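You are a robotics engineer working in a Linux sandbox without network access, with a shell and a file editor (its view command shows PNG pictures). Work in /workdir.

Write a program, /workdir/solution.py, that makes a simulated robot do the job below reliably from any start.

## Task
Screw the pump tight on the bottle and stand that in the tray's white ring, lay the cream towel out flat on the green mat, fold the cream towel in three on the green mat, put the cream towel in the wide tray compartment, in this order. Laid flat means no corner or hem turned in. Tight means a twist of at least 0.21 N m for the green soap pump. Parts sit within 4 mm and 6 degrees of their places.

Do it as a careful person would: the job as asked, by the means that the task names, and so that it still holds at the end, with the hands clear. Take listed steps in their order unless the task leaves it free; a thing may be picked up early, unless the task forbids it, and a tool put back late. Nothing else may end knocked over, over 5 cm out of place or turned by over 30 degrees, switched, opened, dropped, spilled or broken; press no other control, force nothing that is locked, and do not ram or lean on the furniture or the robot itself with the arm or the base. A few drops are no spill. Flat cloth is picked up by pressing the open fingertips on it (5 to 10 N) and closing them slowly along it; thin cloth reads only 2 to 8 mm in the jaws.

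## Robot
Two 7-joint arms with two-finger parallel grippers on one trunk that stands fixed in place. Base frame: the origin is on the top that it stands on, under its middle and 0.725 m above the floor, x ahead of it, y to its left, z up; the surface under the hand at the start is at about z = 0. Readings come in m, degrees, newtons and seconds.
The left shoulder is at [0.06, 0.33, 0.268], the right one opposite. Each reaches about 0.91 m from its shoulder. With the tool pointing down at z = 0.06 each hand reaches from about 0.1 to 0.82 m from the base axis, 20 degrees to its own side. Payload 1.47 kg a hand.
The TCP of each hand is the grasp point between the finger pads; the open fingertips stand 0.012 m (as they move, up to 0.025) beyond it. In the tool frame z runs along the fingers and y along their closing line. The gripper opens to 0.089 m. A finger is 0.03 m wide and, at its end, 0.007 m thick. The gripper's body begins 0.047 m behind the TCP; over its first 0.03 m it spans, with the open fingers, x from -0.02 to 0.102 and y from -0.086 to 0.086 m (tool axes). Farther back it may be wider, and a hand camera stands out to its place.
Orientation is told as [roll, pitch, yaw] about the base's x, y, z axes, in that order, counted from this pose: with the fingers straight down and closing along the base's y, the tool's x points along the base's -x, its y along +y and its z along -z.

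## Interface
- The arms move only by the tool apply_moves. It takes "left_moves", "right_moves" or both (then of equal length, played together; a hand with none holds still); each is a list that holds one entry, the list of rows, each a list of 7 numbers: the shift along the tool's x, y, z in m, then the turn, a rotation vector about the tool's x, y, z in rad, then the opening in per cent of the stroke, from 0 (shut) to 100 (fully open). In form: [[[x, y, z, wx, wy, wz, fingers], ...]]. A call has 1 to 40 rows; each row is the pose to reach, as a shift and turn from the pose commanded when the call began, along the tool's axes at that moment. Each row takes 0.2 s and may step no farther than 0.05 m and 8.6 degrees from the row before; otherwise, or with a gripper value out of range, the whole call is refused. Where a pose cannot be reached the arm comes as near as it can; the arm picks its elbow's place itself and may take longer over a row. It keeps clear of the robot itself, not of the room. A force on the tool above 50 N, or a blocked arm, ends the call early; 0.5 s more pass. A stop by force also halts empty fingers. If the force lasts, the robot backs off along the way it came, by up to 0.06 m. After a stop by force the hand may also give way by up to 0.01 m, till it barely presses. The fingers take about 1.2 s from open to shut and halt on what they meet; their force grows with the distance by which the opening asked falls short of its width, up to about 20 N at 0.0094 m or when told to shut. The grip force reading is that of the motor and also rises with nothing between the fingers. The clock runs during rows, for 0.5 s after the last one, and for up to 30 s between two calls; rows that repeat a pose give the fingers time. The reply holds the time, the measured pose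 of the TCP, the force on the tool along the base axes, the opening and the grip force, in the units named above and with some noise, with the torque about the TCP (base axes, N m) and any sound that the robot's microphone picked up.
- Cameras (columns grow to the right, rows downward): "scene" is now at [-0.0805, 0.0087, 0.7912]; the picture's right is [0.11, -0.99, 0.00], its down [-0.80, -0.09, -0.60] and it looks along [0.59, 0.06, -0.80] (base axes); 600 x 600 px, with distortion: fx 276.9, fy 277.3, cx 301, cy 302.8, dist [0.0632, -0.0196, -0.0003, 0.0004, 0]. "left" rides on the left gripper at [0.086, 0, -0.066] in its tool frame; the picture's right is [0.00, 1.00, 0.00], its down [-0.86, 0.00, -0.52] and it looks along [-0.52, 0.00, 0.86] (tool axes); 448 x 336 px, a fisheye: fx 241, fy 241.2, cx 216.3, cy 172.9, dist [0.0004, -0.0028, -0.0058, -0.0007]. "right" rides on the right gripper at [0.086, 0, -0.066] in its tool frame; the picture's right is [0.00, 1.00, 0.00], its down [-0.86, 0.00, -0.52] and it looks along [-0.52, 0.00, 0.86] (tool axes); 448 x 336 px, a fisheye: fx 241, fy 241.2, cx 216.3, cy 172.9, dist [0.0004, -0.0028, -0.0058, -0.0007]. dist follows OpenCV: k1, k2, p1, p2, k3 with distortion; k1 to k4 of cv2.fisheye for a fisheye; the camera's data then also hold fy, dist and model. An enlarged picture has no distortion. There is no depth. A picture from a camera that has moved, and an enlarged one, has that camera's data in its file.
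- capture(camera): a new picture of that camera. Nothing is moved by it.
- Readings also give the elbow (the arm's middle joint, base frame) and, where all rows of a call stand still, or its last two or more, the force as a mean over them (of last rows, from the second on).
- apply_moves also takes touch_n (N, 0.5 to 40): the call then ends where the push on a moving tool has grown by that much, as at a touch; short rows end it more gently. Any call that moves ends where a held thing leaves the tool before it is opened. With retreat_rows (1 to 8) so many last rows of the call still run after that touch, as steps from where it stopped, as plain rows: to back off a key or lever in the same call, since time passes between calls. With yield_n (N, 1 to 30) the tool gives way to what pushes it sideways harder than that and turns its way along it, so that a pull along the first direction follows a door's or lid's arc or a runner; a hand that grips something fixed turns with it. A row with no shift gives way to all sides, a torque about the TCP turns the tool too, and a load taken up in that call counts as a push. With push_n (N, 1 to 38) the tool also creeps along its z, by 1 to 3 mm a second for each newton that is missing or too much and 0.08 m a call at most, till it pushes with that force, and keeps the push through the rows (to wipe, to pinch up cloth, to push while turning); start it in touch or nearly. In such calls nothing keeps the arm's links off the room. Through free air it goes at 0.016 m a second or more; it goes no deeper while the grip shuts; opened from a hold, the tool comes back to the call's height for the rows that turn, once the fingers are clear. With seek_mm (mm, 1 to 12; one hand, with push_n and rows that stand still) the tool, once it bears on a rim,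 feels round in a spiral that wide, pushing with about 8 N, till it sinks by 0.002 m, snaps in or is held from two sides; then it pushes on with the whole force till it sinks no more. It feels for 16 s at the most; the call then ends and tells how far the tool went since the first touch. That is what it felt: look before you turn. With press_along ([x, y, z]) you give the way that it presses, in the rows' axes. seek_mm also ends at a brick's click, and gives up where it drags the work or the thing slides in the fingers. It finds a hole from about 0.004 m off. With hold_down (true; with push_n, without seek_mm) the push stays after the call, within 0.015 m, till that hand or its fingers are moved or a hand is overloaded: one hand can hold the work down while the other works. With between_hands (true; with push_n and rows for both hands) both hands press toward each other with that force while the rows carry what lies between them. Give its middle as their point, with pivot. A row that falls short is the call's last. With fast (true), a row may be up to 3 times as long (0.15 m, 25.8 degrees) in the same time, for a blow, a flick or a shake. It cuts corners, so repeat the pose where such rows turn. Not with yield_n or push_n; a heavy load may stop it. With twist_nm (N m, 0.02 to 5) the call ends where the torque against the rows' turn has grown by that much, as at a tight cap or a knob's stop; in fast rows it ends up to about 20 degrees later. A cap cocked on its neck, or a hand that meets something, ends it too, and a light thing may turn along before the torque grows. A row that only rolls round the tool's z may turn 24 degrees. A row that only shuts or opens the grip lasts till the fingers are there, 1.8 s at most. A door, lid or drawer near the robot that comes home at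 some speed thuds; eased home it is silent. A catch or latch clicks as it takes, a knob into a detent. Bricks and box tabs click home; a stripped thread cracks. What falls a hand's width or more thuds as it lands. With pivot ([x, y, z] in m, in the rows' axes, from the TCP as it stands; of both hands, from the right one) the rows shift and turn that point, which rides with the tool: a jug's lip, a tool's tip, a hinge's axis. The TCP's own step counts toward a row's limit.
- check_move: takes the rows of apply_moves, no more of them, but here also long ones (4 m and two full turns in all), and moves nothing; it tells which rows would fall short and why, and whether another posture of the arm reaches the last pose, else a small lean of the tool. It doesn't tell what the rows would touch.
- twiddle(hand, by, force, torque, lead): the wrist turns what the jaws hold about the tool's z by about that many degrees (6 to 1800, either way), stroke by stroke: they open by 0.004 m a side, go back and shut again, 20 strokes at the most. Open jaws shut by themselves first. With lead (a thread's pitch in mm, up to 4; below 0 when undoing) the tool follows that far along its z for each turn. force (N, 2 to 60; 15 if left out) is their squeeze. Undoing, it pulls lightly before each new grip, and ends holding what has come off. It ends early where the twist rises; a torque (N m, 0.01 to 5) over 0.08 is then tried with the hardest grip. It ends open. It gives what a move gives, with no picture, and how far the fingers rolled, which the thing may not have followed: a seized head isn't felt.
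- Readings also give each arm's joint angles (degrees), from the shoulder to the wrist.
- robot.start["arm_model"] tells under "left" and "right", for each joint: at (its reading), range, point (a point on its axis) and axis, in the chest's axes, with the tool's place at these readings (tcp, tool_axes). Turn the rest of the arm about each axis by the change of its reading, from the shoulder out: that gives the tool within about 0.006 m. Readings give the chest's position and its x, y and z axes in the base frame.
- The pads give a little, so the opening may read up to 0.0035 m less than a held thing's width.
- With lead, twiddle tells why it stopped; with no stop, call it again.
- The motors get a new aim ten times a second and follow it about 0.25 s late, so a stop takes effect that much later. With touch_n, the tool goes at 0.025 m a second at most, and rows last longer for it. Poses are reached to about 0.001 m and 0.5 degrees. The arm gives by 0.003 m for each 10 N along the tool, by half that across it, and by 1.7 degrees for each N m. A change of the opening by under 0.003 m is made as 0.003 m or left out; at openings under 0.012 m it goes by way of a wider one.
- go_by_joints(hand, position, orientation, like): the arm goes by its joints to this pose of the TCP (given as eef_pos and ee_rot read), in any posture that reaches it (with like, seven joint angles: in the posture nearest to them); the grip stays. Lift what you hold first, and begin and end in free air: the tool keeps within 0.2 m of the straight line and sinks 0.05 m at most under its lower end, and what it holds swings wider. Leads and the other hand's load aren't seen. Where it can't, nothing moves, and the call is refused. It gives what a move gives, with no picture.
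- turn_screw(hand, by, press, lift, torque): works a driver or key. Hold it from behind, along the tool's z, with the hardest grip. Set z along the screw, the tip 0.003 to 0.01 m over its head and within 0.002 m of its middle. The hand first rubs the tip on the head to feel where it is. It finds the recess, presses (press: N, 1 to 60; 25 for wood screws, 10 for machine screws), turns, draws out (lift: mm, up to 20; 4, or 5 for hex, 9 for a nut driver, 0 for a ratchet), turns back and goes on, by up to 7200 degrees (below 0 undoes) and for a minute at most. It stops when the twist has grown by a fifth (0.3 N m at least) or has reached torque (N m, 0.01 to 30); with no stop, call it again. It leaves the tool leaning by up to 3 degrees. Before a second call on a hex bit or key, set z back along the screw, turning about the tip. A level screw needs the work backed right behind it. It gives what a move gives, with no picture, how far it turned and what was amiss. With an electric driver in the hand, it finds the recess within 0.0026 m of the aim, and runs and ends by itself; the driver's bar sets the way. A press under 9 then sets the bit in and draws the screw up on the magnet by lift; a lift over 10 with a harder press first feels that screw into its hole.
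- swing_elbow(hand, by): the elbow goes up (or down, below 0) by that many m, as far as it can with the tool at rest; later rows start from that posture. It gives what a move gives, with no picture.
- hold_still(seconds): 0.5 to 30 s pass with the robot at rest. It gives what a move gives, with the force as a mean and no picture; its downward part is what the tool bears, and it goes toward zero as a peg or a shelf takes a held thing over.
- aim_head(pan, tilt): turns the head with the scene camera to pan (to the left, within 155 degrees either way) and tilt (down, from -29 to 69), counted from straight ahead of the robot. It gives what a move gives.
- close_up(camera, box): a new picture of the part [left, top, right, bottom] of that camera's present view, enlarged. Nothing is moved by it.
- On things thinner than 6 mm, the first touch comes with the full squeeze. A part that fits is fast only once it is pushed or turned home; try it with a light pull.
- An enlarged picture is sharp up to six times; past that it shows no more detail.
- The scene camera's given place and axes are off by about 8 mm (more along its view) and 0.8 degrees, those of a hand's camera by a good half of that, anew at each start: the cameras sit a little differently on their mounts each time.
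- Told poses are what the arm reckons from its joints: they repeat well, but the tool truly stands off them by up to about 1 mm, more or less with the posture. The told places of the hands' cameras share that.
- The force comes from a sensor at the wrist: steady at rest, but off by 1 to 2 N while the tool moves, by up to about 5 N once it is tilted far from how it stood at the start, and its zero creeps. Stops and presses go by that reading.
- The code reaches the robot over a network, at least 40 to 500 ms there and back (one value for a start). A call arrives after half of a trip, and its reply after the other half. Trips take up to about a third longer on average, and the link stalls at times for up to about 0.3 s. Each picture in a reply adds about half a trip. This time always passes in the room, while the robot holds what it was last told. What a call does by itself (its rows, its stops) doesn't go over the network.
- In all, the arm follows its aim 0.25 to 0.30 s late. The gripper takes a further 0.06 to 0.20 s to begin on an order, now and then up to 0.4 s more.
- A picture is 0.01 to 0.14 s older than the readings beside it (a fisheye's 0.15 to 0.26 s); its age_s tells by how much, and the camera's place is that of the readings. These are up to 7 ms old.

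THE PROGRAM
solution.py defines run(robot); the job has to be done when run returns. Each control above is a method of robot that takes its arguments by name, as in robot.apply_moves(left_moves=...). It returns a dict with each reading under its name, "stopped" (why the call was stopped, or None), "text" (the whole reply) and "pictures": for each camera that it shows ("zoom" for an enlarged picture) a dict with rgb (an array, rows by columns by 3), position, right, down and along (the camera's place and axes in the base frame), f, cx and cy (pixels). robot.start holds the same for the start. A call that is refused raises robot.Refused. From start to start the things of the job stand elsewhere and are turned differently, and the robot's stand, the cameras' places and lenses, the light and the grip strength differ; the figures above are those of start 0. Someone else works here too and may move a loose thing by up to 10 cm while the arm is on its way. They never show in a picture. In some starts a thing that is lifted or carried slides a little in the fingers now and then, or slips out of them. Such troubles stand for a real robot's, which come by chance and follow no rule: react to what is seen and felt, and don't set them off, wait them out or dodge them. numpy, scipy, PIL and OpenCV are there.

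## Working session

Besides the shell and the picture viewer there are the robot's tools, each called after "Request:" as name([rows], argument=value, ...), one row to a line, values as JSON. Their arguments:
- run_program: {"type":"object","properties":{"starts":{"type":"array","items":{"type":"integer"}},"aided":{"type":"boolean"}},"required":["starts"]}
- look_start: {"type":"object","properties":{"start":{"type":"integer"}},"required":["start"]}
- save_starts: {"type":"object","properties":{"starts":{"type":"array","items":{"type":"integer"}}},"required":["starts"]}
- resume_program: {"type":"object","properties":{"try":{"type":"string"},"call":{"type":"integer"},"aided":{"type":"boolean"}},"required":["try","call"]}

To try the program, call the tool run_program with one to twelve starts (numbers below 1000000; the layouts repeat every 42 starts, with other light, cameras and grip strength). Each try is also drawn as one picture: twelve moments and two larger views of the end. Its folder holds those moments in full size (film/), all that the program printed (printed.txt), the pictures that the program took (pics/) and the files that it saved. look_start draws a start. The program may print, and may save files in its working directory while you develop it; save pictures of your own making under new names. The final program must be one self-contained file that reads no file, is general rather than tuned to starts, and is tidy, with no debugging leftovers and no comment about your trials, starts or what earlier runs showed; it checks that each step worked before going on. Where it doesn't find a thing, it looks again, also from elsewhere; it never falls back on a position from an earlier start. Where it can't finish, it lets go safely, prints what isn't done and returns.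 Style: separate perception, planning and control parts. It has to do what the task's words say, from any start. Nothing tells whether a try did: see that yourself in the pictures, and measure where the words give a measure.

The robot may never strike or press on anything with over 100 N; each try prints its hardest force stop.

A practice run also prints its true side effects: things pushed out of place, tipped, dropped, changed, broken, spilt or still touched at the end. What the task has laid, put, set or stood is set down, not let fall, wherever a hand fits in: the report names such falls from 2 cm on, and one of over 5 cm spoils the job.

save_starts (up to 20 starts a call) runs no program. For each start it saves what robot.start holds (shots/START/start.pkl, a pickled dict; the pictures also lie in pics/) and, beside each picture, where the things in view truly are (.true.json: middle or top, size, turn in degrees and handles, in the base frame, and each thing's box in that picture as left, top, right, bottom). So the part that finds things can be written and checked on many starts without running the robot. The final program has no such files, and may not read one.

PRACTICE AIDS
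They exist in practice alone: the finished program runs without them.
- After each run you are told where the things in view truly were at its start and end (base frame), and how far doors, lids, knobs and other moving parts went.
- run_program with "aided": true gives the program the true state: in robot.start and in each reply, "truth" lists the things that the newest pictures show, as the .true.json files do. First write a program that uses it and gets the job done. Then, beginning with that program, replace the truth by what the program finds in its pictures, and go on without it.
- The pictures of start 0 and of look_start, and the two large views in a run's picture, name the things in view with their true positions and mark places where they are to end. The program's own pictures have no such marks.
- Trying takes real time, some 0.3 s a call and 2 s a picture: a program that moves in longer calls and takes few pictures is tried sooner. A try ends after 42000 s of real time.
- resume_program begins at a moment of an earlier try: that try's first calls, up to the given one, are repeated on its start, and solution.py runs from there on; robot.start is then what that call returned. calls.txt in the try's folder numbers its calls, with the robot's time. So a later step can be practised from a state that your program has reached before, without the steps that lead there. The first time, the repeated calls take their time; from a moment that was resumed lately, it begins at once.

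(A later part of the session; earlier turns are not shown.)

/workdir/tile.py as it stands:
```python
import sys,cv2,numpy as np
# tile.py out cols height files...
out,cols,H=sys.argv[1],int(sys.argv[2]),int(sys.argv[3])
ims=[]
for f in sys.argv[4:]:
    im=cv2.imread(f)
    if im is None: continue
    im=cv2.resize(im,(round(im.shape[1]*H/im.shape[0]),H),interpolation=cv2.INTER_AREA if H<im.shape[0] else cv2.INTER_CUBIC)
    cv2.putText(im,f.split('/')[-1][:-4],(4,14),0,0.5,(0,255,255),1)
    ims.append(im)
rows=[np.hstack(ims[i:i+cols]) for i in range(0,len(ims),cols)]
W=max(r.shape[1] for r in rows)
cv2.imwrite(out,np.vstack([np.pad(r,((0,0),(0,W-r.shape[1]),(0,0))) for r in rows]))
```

View /workdir/v/a.png

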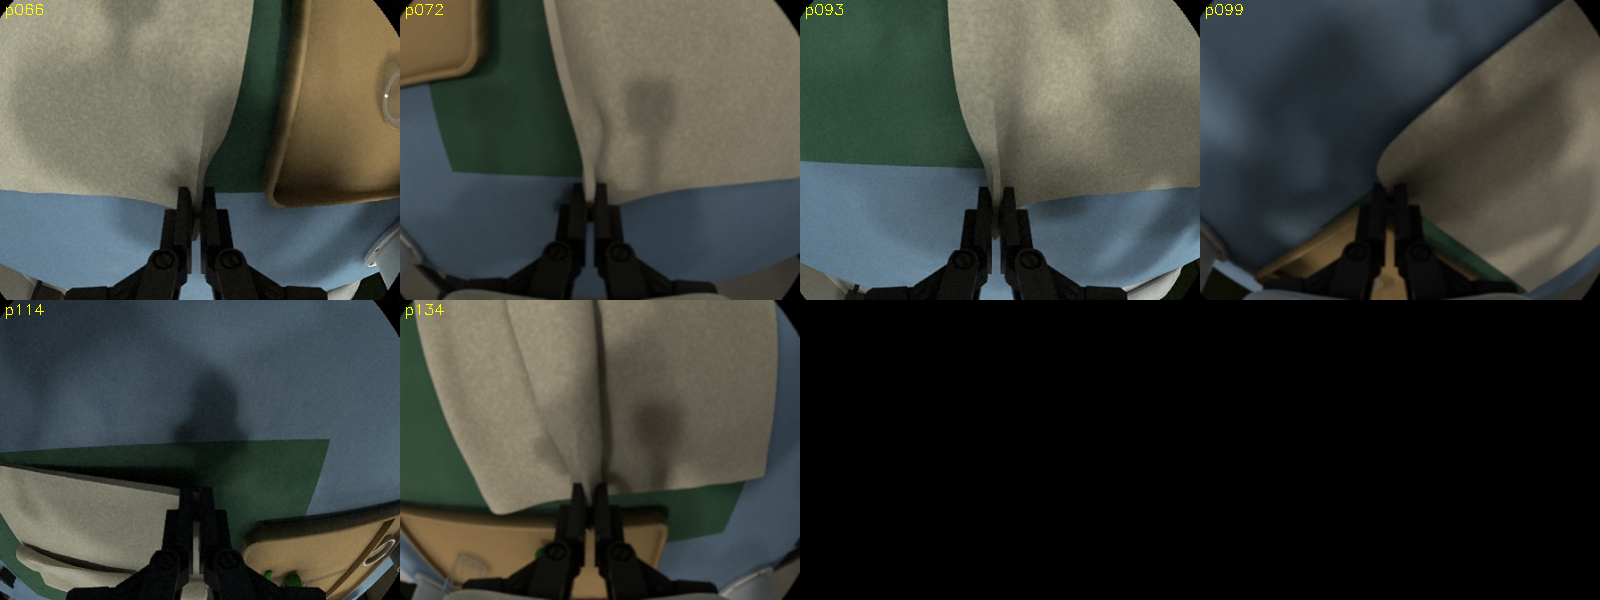

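```bash
cd /workdir; for s in 11 29; do echo == $s; awk '/^ENTER fold/,0' runs/020_start$s/log.txt | grep -v "close_up\|go_by\|>>\|touch_n\|push_n\|capture\|ENTER look\|LEAVE look" | sed -E "s/ F=.* g=/ g=/; s/ t=([0-9.]*)\/[0-9]*/ \1/" | cut -c1-130 | awk '/^#/{z=$0; sub(/.*p=\[/,"",z); split(z,a,/[],]/); if (n>0){n--; next}} /^PINCH/{n=3} {print}' | uniq; done; cd runs; python3 ../tile.py ../v/a.png 4 440 020_start11/p{133,155,164,171}.png 020_start29/p{139,162,171,178}.png
```

```text
== 11
ENTER fold (Box([0.5181 0.0167],89.2,[0.4081 0.2561]),1,0.13,.)
PINCH left [0.616  0.1941 0.    ] -135.7569702772176 -45.0 0
PINCH right [0.4279 0.1561 0.    ] -45.756970277217576 225.0 0
#128 apply  308.8 l p=[0.6138,-0.0163,0.04] r=[0.3,0.0,179.5] g=0.0043/27.6
#128 apply  308.8 r p=[0.4261,0.0153,0.0395] r=[-29.7,-0.1,179.1] g=0.0043/27.7
#129 apply  310.5 l p=[0.6133,-0.0148,0.0381] r=[0.1,0.2,179.3] g=0.0311/0.0
#129 apply  310.5 r p=[0.4261,0.0162,0.0393] r=[-29.6,-0.1,179.7] g=0.0311/0.1
#130 apply  312.7 l p=[0.6135,-0.0158,0.1182] r=[0.1,-0.1,179.3] g=0.0317/0.1
#130 apply  312.7 r p=[0.4254,-0.0105,0.1119] r=[-30.1,0.0,179.2] g=0.0311/0.1
LEAVE fold True
   towel [[0.42, 0.089, 0.018], [0.647, 0.001, 0.021], [0.653, -0.157, 0.003], [0.396, -0.167, 0.006]] 0.61 0.03
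ENTER fold (Box([ 0.5205 -0.0396],91.5,[0.2538 0.2616]),-1,0.1269,.)
PINCH left [ 0.6158 -0.1257  0.    ] 136.51539309980535 45.0 0
PINCH right [ 0.422  -0.1405  0.    ] 46.51539309980536 135.0 0
#150 apply  355.6 l p=[0.6102,0.0638,0.04] r=[30.0,0.2,-178.5] g=0.0043/26.3
#150 apply  355.6 r p=[0.4186,0.0575,0.0424] r=[0.0,0.5,-178.6] g=0.0049/27.9
#151 apply  358.2 l p=[0.6109,0.0638,0.0398] r=[30.0,0.2,-178.5] g=0.0311/0.1
#151 apply  358.2 r p=[0.4195,0.0582,0.0437] r=[0.0,0.7,-178.5] g=0.0317/0.1
#152 apply  361.0 l p=[0.6099,0.0891,0.1114] r=[29.9,-0.2,-178.5] g=0.0311/0.1
#152 apply  361.0 r p=[0.4145,0.0538,0.1129] r=[-0.2,-0.5,-178.5] g=0.0317/0.1
LEAVE fold True
   towel [[0.415, 0.061, 0.019], [0.646, 0.016, 0.015], [0.642, 0.105, 0.021], [0.394, 0.083, 0.004]] 0.32 0.034
ENTER stow (Box([0.528 0.028],6.1,[0.2797 0.1294]),(0.012,90,0.07))
#157 check_move every row is in reach
PINCH left [0.6552 0.0416 0.    ] -173.91361261476467 90 0
#165 apply  386.4 l p=[0.469,0.0215,0.3584] r=[-0.1,0.3,-84.2] g=0.004/27.8
#166 apply  391.9 l p=[0.53,0.1665,0.3576] r=[0.0,0.2,-179.8] g=0.0032/28.3
#167 apply  400.3 l p=[0.5288,-0.1135,0.0464] r=[-0.2,-0.1,-179.9] g=0.0032/28.0
#168 apply  402.0 l p=[0.5284,-0.1125,0.0457] r=[0.3,-0.4,-179.9] g=0.0484/0.0
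#169 apply  404.0 l p=[0.5299,-0.1138,0.1452] r=[-0.1,0.0,-179.8] g=0.0484/0.1
LEAVE stow True
   towel [[0.554, 0.118, 0.015], [0.511, -0.127, 0.018], [0.596, -0.134, 0.017], [0.578, 0.12, 0.007]] 0.32 0.037
== 29
ENTER fold (Box([ 0.4198 -0.1355],82.3,[0.4111 0.2513]),1,0.13,.)
PINCH left [0.3445 0.0506 0.    ] -52.66636314737815 135.00000000000003 0
PINCH right [0.5398 0.0277 0.    ] -142.66636314737815 45.0 0
#132 apply  310.1 l p=[0.3207,-0.1563,0.0407] r=[-0.4,-30.2,82.5] g=0.0046/28.0
#132 apply  310.1 r p=[0.507,-0.1937,0.0348] r=[0.8,70.7,-96.2] g=0.0049/28.1
#133 apply  314.4 l p=[0.324,-0.1568,0.0436] r=[-0.9,-30.2,82.9] g=0.0312/0.2
#133 apply  314.4 r p=[0.5038,-0.1908,0.0362] r=[2.2,69.9,-96.0] g=0.0312/0.1
#134 apply  316.5 l p=[0.3023,-0.1828,0.105] r=[1.5,-29.7,81.2] g=0.0312/0.0
#134 apply  316.5 r p=[0.5123,-0.2525,0.0756] r=[-0.4,70.0,-98.0] g=0.0315/0.1
LEAVE fold True
   towel [[0.269, -0.319, 0.003], [0.511, -0.348, 0.003], [0.539, -0.133, 0.019], [0.29, -0.107, 0.019]] 0.59 0.024
ENTER fold (Box([ 0.4064 -0.216 ],82.6,[0.2428 0.2608]),-1,0.1214,.)
PINCH left [ 0.2992 -0.2947  0.    ] 37.64683858673496 45.0 0
PINCH right [ 0.4865 -0.3197  0.    ] 127.64683858673496 135.0 -25
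#156 apply  359.8 l p=[0.3276,-0.0968,0.0419] r=[-0.6,50.5,82.4] g=0.0046/27.8
#156 apply  359.8 r p=[0.5117,-0.1256,0.0442] r=[0.0,-24.9,-97.6] g=0.0046/27.8
#157 apply  362.8 l p=[0.3293,-0.0975,0.0461] r=[-0.7,50.8,82.5] g=0.0308/0.0
#157 apply  362.8 r p=[0.5105,-0.1246,0.0457] r=[-0.2,-24.9,-97.6] g=0.0315/0.2
#158 apply  364.9 l p=[0.3247,-0.053,0.0888] r=[0.7,49.3,82.7] g=0.0312/0.1
#158 apply  364.9 r p=[0.5183,-0.1065,0.1177] r=[0.5,-24.9,-97.3] g=0.0315/0.0
LEAVE fold True
   towel [[0.285, -0.136, 0.027], [0.528, -0.165, 0.033], [0.537, -0.132, 0.017], [0.29, -0.085, 0.017]] 0.26 0.038
ENTER stow (Box([ 0.4152 -0.1431],168.5,[0.2717 0.1046]),(0.012,90,0.07))
#164 check_move every row is in reach
PINCH right [ 0.2938 -0.1185  0.    ] -11.481526436135605 270 0
#172 apply  391.8 r p=[0.4741,-0.1556,0.3506] r=[0.0,0.0,-101.5] g=0.0091/20.6
#173 apply  396.8 r p=[0.4593,-0.2721,0.3495] r=[0.0,0.2,179.9] g=0.0087/20.5
#174 apply  405.1 r p=[0.4601,-0.0016,0.0459] r=[0.2,0.1,180.0] g=0.0091/20.9
#175 apply  407.0 r p=[0.4595,-0.0014,0.0444] r=[0.3,0.0,-180.0] g=0.049/0.0
#176 apply  409.0 r p=[0.4601,-0.0019,0.145] r=[-0.1,-0.1,-180.0] g=0.049/0.1
LEAVE stow True
   towel [[0.433, 0.025, 0.027], [0.486, -0.213, 0.013], [0.543, -0.169, 0.004], [0.489, 0.041, 0.003]] 0.34 0.034
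```

View /workdir/v/a.png

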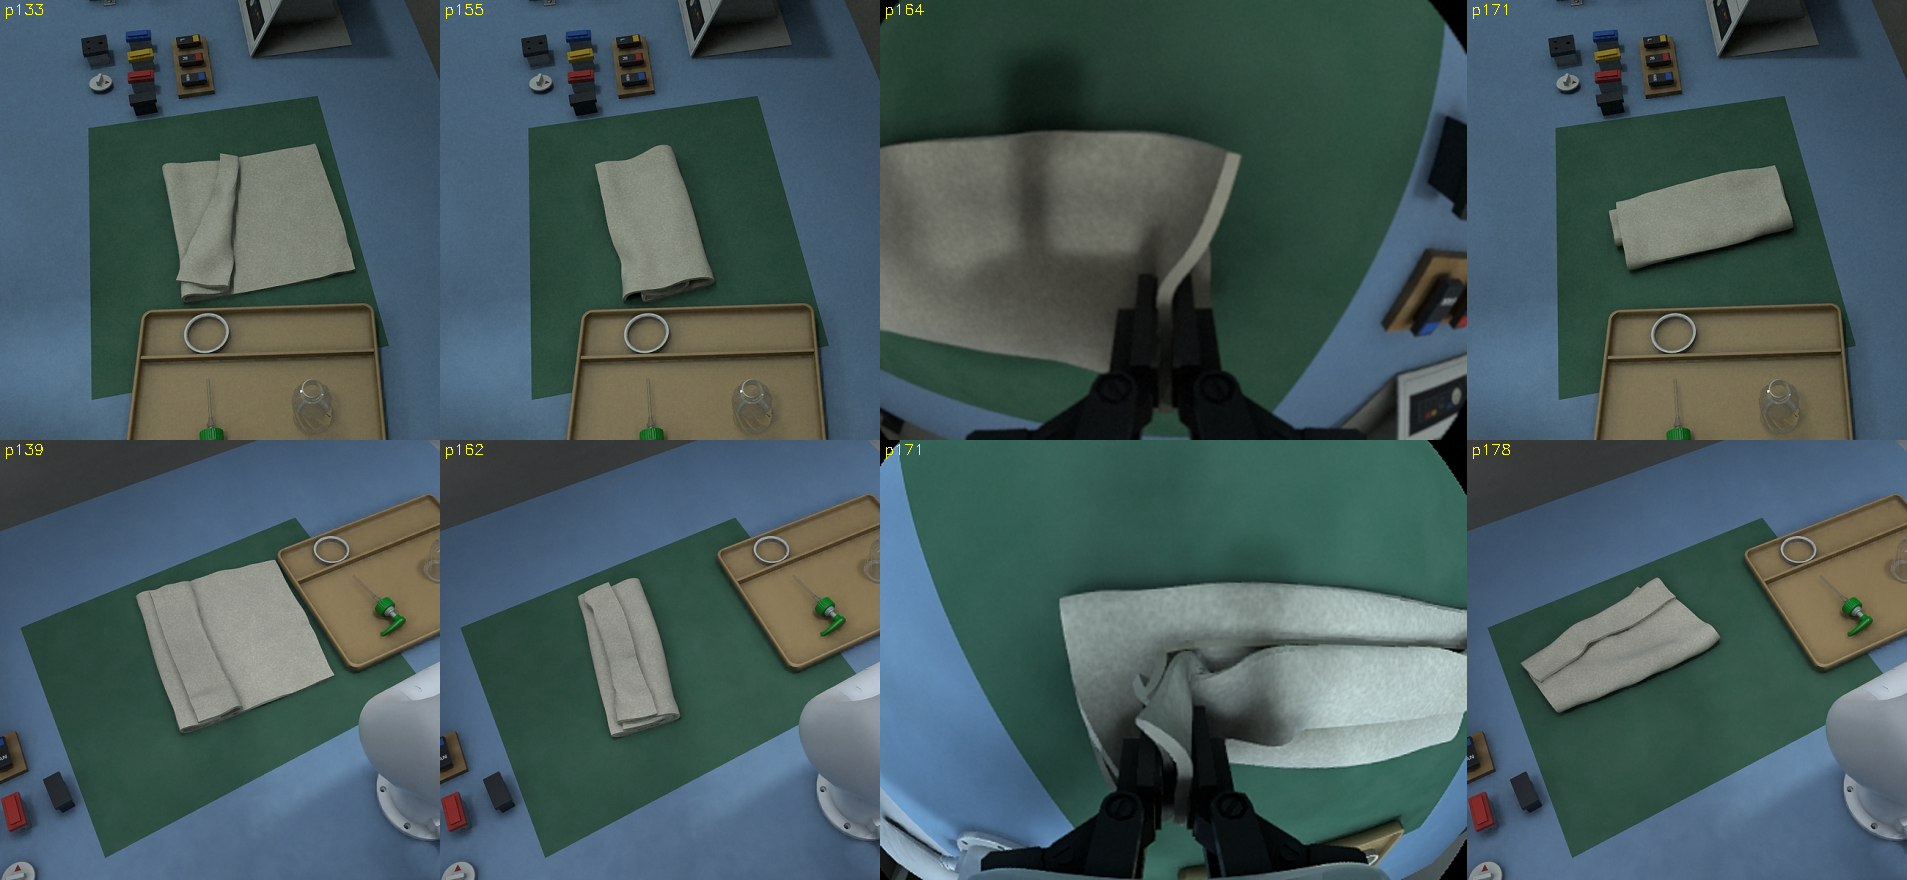

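```bash
cd /workdir && ls -la . src dev && wc -l src/*.py dev/*.py && cat mk.sh
```

```text
.:
total 192
drwxr-xr-x 10 agent agent   4096 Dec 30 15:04 .
drwxr-xr-x 22 root  root    4096 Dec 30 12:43 ..
drwxr-xr-x  2 agent agent   4096 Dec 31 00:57 __pycache__
drwxr-xr-x  2 agent agent   4096 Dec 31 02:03 dev
-rw-r--r--  1 agent agent   1064 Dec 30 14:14 geo.py
-rw-r--r--  1 agent agent   1061 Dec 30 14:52 m1.py
-rwxr-xr-x  1 agent agent    171 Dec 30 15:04 mk.sh
-rw-r--r--  1 agent agent    390 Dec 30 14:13 mont.py
drwxr-xr-x  2 agent agent   4096 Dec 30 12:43 pics
drwxr-xr-x 80 agent agent   4096 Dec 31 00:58 runs
-rw-r--r--  1 agent agent    833 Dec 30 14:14 s2.py
drwxr-xr-x 62 agent agent   4096 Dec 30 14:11 shots
-rw-r--r--  1 agent agent 123265 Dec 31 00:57 solution.py
drwxr-xr-x  2 agent agent   4096 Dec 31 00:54 src
drwxr-xr-x  3 agent agent   4096 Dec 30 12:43 start0
-rw-r--r--  1 agent agent    821 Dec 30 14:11 survey.py
-rw-r--r--  1 agent agent    593 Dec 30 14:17 tile.py
drwxr-xr-x  2 agent agent   4096 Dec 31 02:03 v

dev:
total 132
drwxr-xr-x  2 agent agent 4096 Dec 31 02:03 .
drwxr-xr-x 10 agent agent 4096 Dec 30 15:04 ..
-rw-r--r--  1 agent agent 1304 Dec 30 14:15 e1.py
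-rw-r--r--  1 agent agent  720 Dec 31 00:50 e10.py
-rw-r--r--  1 agent agent  495 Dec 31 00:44 e11.py
-rw-r--r--  1 agent agent 2328 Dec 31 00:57 e12.py
-rw-r--r--  1 agent agent 1297 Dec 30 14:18 e2.py
-rw-r--r--  1 agent agent  882 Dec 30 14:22 e3.py
-rw-r--r--  1 agent agent 1519 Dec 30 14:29 e4.py
-rw-r--r--  1 agent agent 5027 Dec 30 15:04 e5.py
-rw-r--r--  1 agent agent 5250 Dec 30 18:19 e6.py
-rw-r--r--  1 agent agent 1516 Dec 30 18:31 e7.py
-rw-r--r--  1 agent agent 4531 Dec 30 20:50 e8.py
-rw-r--r--  1 agent agent  862 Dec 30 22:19 e9.py
-rw-r--r--  1 agent agent  352 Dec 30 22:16 fmt.py
-rw-r--r--  1 agent agent 2707 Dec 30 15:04 hooks.py
-rw-r--r--  1 agent agent  628 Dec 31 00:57 ids.py
-rw-r--r--  1 agent agent  904 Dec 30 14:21 kin0.py
-rw-r--r--  1 agent agent 5130 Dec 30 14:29 lib0.py
-rw-r--r--  1 agent agent 2883 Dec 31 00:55 mock.py
-rw-r--r--  1 agent agent 2522 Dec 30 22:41 off.py
-rw-r--r--  1 agent agent  885 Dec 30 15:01 ov.py
-rwxr-xr-x  1 agent agent 1167 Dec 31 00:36 pv.sh
-rw-r--r--  1 agent agent  690 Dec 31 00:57 quick.py
-rw-r--r--  1 agent agent  281 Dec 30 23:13 sub.py
-rw-r--r--  1 agent agent 1327 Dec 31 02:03 tp.py
-rw-r--r--  1 agent agent 1137 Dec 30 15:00 track_test.py
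-rw-r--r--  1 agent agent 1020 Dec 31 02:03 tv.py
-rw-r--r--  1 agent agent 2818 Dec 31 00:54 wrap.py

src:
total 148
drwxr-xr-x  2 agent agent  4096 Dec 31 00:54 .
drwxr-xr-x 10 agent agent  4096 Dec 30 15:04 ..
-rw-r--r--  1 agent agent   956 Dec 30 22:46 00_head.py
-rw-r--r--  1 agent agent  3356 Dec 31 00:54 10_geom.py
-rw-r--r--  1 agent agent  5272 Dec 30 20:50 20_pic.py
-rw-r--r--  1 agent agent  5727 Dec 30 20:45 21_scene.py
-rw-r--r--  1 agent agent  8477 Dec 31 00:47 22_pump_see.py
-rw-r--r--  1 agent agent  9770 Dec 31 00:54 24_towel_see.py
-rw-r--r--  1 agent agent  7046 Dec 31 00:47 30_arm.py
-rw-r--r--  1 agent agent  9438 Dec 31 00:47 35_plan.py
-rw-r--r--  1 agent agent  7629 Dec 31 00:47 36_pump_plan.py
-rw-r--r--  1 agent agent 10304 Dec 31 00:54 37_cloth_plan.py
-rw-r--r--  1 agent agent  6598 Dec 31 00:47 40_rig.py
-rw-r--r--  1 agent agent  7953 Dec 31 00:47 45_eyes.py
-rw-r--r--  1 agent agent 19086 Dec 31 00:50 50_pump.py
-rw-r--r--  1 agent agent 10670 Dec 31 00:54 60_towel.py
-rw-r--r--  1 agent agent  1812 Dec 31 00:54 62_laundry.py
    31 src/00_head.py
    91 src/10_geom.py
   107 src/20_pic.py
   109 src/21_scene.py
   147 src/22_pump_see.py
   165 src/24_towel_see.py
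   119 src/30_arm.py
   165 src/35_plan.py
   149 src/36_pump_plan.py
   177 src/37_cloth_plan.py
   151 src/40_rig.py
   146 src/45_eyes.py
   372 src/50_pump.py
   210 src/60_towel.py
    41 src/62_laundry.py
    23 dev/e1.py
    13 dev/e10.py
     6 dev/e11.py
    35 dev/e12.py
    23 dev/e2.py
    17 dev/e3.py
    26 dev/e4.py
    80 dev/e5.py
    82 dev/e6.py
    24 dev/e7.py
    60 dev/e8.py
    15 dev/e9.py
     9 dev/fmt.py
    48 dev/hooks.py
     1 dev/ids.py
    15 dev/kin0.py
    96 dev/lib0.py
    40 dev/mock.py
    42 dev/off.py
    18 dev/ov.py
    10 dev/quick.py
     4 dev/sub.py
    22 dev/tp.py
    22 dev/track_test.py
    16 dev/tv.py
    46 dev/wrap.py
  2973 total
#!/bin/bash
# mk.sh experiment.py : library + hooks + experiment
cd /workdir; cat src/[0-8]*.py dev/hooks.py "$@" > solution.py; python3 -m py_compile solution.py && date
```

```bash
cd /workdir && cat src/00_head.py src/10_geom.py src/20_pic.py
```

```text
"""Screws the pump on the bottle, stands it in the ring, then flattens, folds and stows the towel.

Parts, in this order: geometry, perception, planning, control, and the job itself.
Lengths are in metres; angles are in degrees, except for joint vectors (radians).
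"""
import itertools

import cv2
import numpy as np
from scipy import ndimage, optimize
from scipy.spatial.transform import Rotation

HANDS = ("left", "right")
OTHER = {"left": "right", "right": "left"}
SIDE = {"left": 1.0, "right": -1.0}
UP = np.array([0.0, 0.0, 1.0])
TOOL_DOWN = np.diag([-1.0, 1.0, -1.0])
STROKE = 0.089
TOWEL_SIZE = np.array([0.41, 0.245])
CAMERA_IN_TOOL = np.array([0.086, 0.0, -0.066])
SIGHT_PITCH = 17.0          # from the tool's z to the middle of the view that the fingers leave free


class Failure(Exception):
    """A step could not be done."""


class Mishap(Failure):
    """An attempt went wrong in a way that a fresh look and another attempt may mend."""


# ---------------------------------------------------------------- geometry

def unit(v):
    v = np.asarray(v, float)
    return v / np.linalg.norm(v, axis=-1, keepdims=True)


def at_height(point, z):
    return np.array([point[0], point[1], z], float)


def heading(yaw):
    return np.array([np.cos(np.radians(yaw)), np.sin(np.radians(yaw)), 0.0])


def bearing(v):
    return float(np.degrees(np.arctan2(v[1], v[0])))


def wrap(angle, period=360.0):
    return (angle + period / 2) % period - period / 2


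def turn(axis, angle):
    return Rotation.from_rotvec(unit(axis) * angle, degrees=True).as_matrix()


def tool(yaw, lean=0.0, towards=None):
    """Tool axes with the fingers down and the camera facing `yaw`; `lean` tips the fingers that way, or `towards`."""
    return turn(heading((yaw if towards is None else towards) + 90), -lean) @ turn(UP, yaw) @ TOOL_DOWN


def axes_from_reading(angles):
    return Rotation.from_euler("xyz", angles, degrees=True).as_matrix() @ TOOL_DOWN


def reading_from_axes(axes):
    spin = axes @ TOOL_DOWN.T
    yaw = bearing(spin[:, 0])
    rest = turn(UP, -yaw) @ spin
    return np.array([bearing([rest[1, 1], -rest[1, 2]]), bearing([rest[0, 0], -rest[2, 0]]), yaw])


def viewpoint(target, yaw, distance, depression=90.0):
    """Tool pose from which the hand's camera looks at a target."""
    axes = tool(yaw, 90.0 - depression - SIGHT_PITCH)
    sight = tool(yaw, 90.0 - depression)[:, 2]
    return np.asarray(target) - sight * distance - axes @ CAMERA_IN_TOOL, axes


class Box:
    """A level rectangle; its first side runs along `yaw`."""

    def __init__(self, centre, yaw, size):
        self.centre, self.yaw, self.size = at_height(centre, 0.0), float(yaw), np.asarray(size, float)
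        self.along, self.across = heading(yaw), heading(yaw + 90)

    def local(self, points):
        offset = np.asarray(points)[..., :2] - self.centre[:2]
        return np.stack([offset @ self.along[:2], offset @ self.across[:2]], -1)

    def world(self, u, v, z=0.0):
        u, v = np.asarray(u, float)[..., None], np.asarray(v, float)[..., None]
        return self.centre + u * self.along + v * self.across + z * UP

    def corners(self, z=0.0):
        return self.world(np.array([1, -1, -1, 1]) * self.size[0] / 2, np.array([1, 1, -1, -1]) * self.size[1] / 2, z)

    def facing(self, yaw):
        """The same rectangle with its first side as near to a bearing as may be."""
        quarters = int(round((yaw - self.yaw) / 90))
        return Box(self.centre, self.yaw + 90 * quarters, self.size[::-1] if quarters % 2 else self.size)

    def distance(self, points):
        """Level distance to the outline, negative inside."""
        excess = np.abs(self.local(points)) - self.size / 2
        return np.linalg.norm(np.maximum(excess, 0), axis=-1) + np.minimum(excess.max(-1), 0)


def steps_between(a, b, step, step_angle):
    angle = np.degrees(Rotation.from_matrix(a[1].T @ b[1]).magnitude())
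    return max(1, int(np.ceil(max(np.linalg.norm(b[0] - a[0]) / step, angle / step_angle) - 1e-6)))


def interpolate(a, b, count):
    """`count` poses from just after pose a up to pose b."""
    spin = Rotation.from_matrix(a[1].T @ b[1]).as_rotvec()
    return [(a[0] + (b[0] - a[0]) * t, a[1] @ Rotation.from_rotvec(spin * t).as_matrix())
            for t in np.arange(1, count + 1) / count]


# ---------------------------------------------------------------- perception: pictures

# Hues of the surfaces under neutral light, as log(red / green) and log(blue / green).
MAT, TABLE, TRAY, TOWEL, WHITE, PUMP, OTHER_HUE = range(7)
HUES = np.array([(-0.42, -0.22), (-0.20, 0.16), (0.155, -0.345), (0.03, -0.125), (0.0, 0.01), (-1.0, -0.9)])


def hue_of(rgb):
    level = np.log(np.asarray(rgb, np.float32) + 3.0)
    return np.stack([level[..., 0] - level[..., 1], level[..., 2] - level[..., 1]], -1)


def colour_cast(pictures):
    """The shift of hue that the light and a camera add, judged from the mat, the table and the tray."""
    pixels = np.concatenate([cv2.blur(p.rgb, (5, 5))[::3, ::3].reshape(-1, 3) for p in pictures])
    hues = hue_of(pixels[pixels.max(-1) > 35])
    counts = np.histogram2d(*hues.T, bins=200, range=[[-1.005, 0.995]] * 2)[0]
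    density = np.sqrt(ndimage.gaussian_filter(counts, 2.5))
    shifts = np.stack(np.indices((57, 57)), -1).reshape(-1, 2) * 0.01 - 0.28
    mat, table, tray = (ndimage.map_coordinates(density, ((shifts + HUES[k] + 1) * 100).T, order=1) for k in (MAT, TABLE, TRAY))
    return shifts[np.argmax(np.sqrt(mat * table) + 0.3 * tray)]


class Picture:
    """A picture with its camera."""

    def __init__(self, data, cast=(0.0, 0.0)):
        self.data, self.cast = data, np.asarray(cast, np.float32)
        self.rgb, self.f = data["rgb"], data["f"]
        self.position = np.asarray(data["position"], float)
        self.axes = np.array([data["right"], data["down"], data["along"]], float).T
        self.focal = np.array([data["f"], data.get("fy", data["f"])])
        self.middle = np.array([data["cx"], data["cy"]])
        self.dist, self.fisheye = data.get("dist"), data.get("model") == "fisheye"

    def placed(self, position, axes):
        place = {"position": position, "right": axes[:, 0], "down": axes[:, 1], "along": axes[:, 2]}
        return Picture({**self.data, **place}, self.cast)

    def carried(self, change, shift):
        """The same camera after a rigid motion."""
        return self.placed(change @ self.position + shift, change @ self.axes)

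    def project(self, points):
        x, y, z = np.moveaxis((np.asarray(points, float) - self.position) @ self.axes, -1, 0)
        k = self.dist
        if self.fisheye:
            radius = np.hypot(x, y) + 1e-12
            angle = np.arctan2(radius, z)
            square = np.minimum(angle, 1.3) ** 2
            scale = angle * (1 + square * (k[0] + square * (k[1] + square * (k[2] + square * k[3])))) / radius
            u, v = x * scale, y * scale
        else:
            u, v = x / np.maximum(z, 1e-3), y / np.maximum(z, 1e-3)
            if k is not None:
                square = np.minimum(u * u + v * v, 2.5)
                scale = 1 + square * (k[0] + square * (k[1] + square * k[4]))
                u, v = (u * scale + 2 * k[2] * u * v + k[3] * (square + 2 * u * u),
                        v * scale + 2 * k[3] * u * v + k[2] * (square + 2 * v * v))
        return np.stack([u, v], -1) * self.focal + self.middle

    def sample(self, points, image=None):
        """Values seen at a grid of points; zero where they are out of view."""
        uv = np.clip(self.project(points), -1e4, 1e4).astype(np.float32)
        image = self.rgb.astype(np.float32) if image is None else image
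        return cv2.remap(image, uv[..., 0], uv[..., 1], cv2.INTER_LINEAR)

    def hues(self, colours):
        return hue_of(colours) - self.cast

    def surfaces(self, colours):
        """Which surface each colour belongs to."""
        hues = self.hues(colours)
        distance = np.linalg.norm(hues[..., None, :] - HUES, axis=-1)
        kind = np.where((distance.min(-1) < 0.16) & (colours.max(-1) > 24), distance.argmin(-1), OTHER_HUE)
        return np.where((hues[..., 0] < -0.62) & (hues[..., 1] < -0.55) & (colours[..., 1] > 18), PUMP, kind)


class TopView:
    """A picture laid on a level plane: rows run along x, columns along y."""

    def __init__(self, picture, centre, radius, cell, height=0.0):
        self.picture, self.cell = picture, cell
        ticks = np.arange(-round(radius / cell), round(radius / cell) + 1) * cell
        self.origin = np.array([centre[0] + ticks[0], centre[1] + ticks[0], height])
        self.points = self.place(np.stack(np.indices((len(ticks), len(ticks))), -1))
        self.colours = picture.sample(self.points, cv2.GaussianBlur(picture.rgb.astype(np.float32), (0, 0), 0.8))
        self.kind = picture.surfaces(self.colours)

    def place(self, cells):
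        cells = np.asarray(cells, float)
        return self.origin + np.concatenate([cells * self.cell, 0 * cells[..., :1]], -1)

    def at(self, field, points):
        cells = (np.asarray(points)[..., :2] - self.origin[:2]) / self.cell
        return ndimage.map_coordinates(field, np.moveaxis(cells, -1, 0), order=1)


def behind_balls(eye, points, balls):
    """Which points have one of the balls (x, y, z, radius) between them and the eye."""
    sight, hidden = unit(points - eye).astype(np.float32), np.zeros(points.shape[:-1], bool)
    for ball in balls:
        offset = ball[:3] - eye
        hidden |= sight @ offset.astype(np.float32) > np.sqrt(max(offset @ offset - ball[3] ** 2, 0.0))
    return hidden
```

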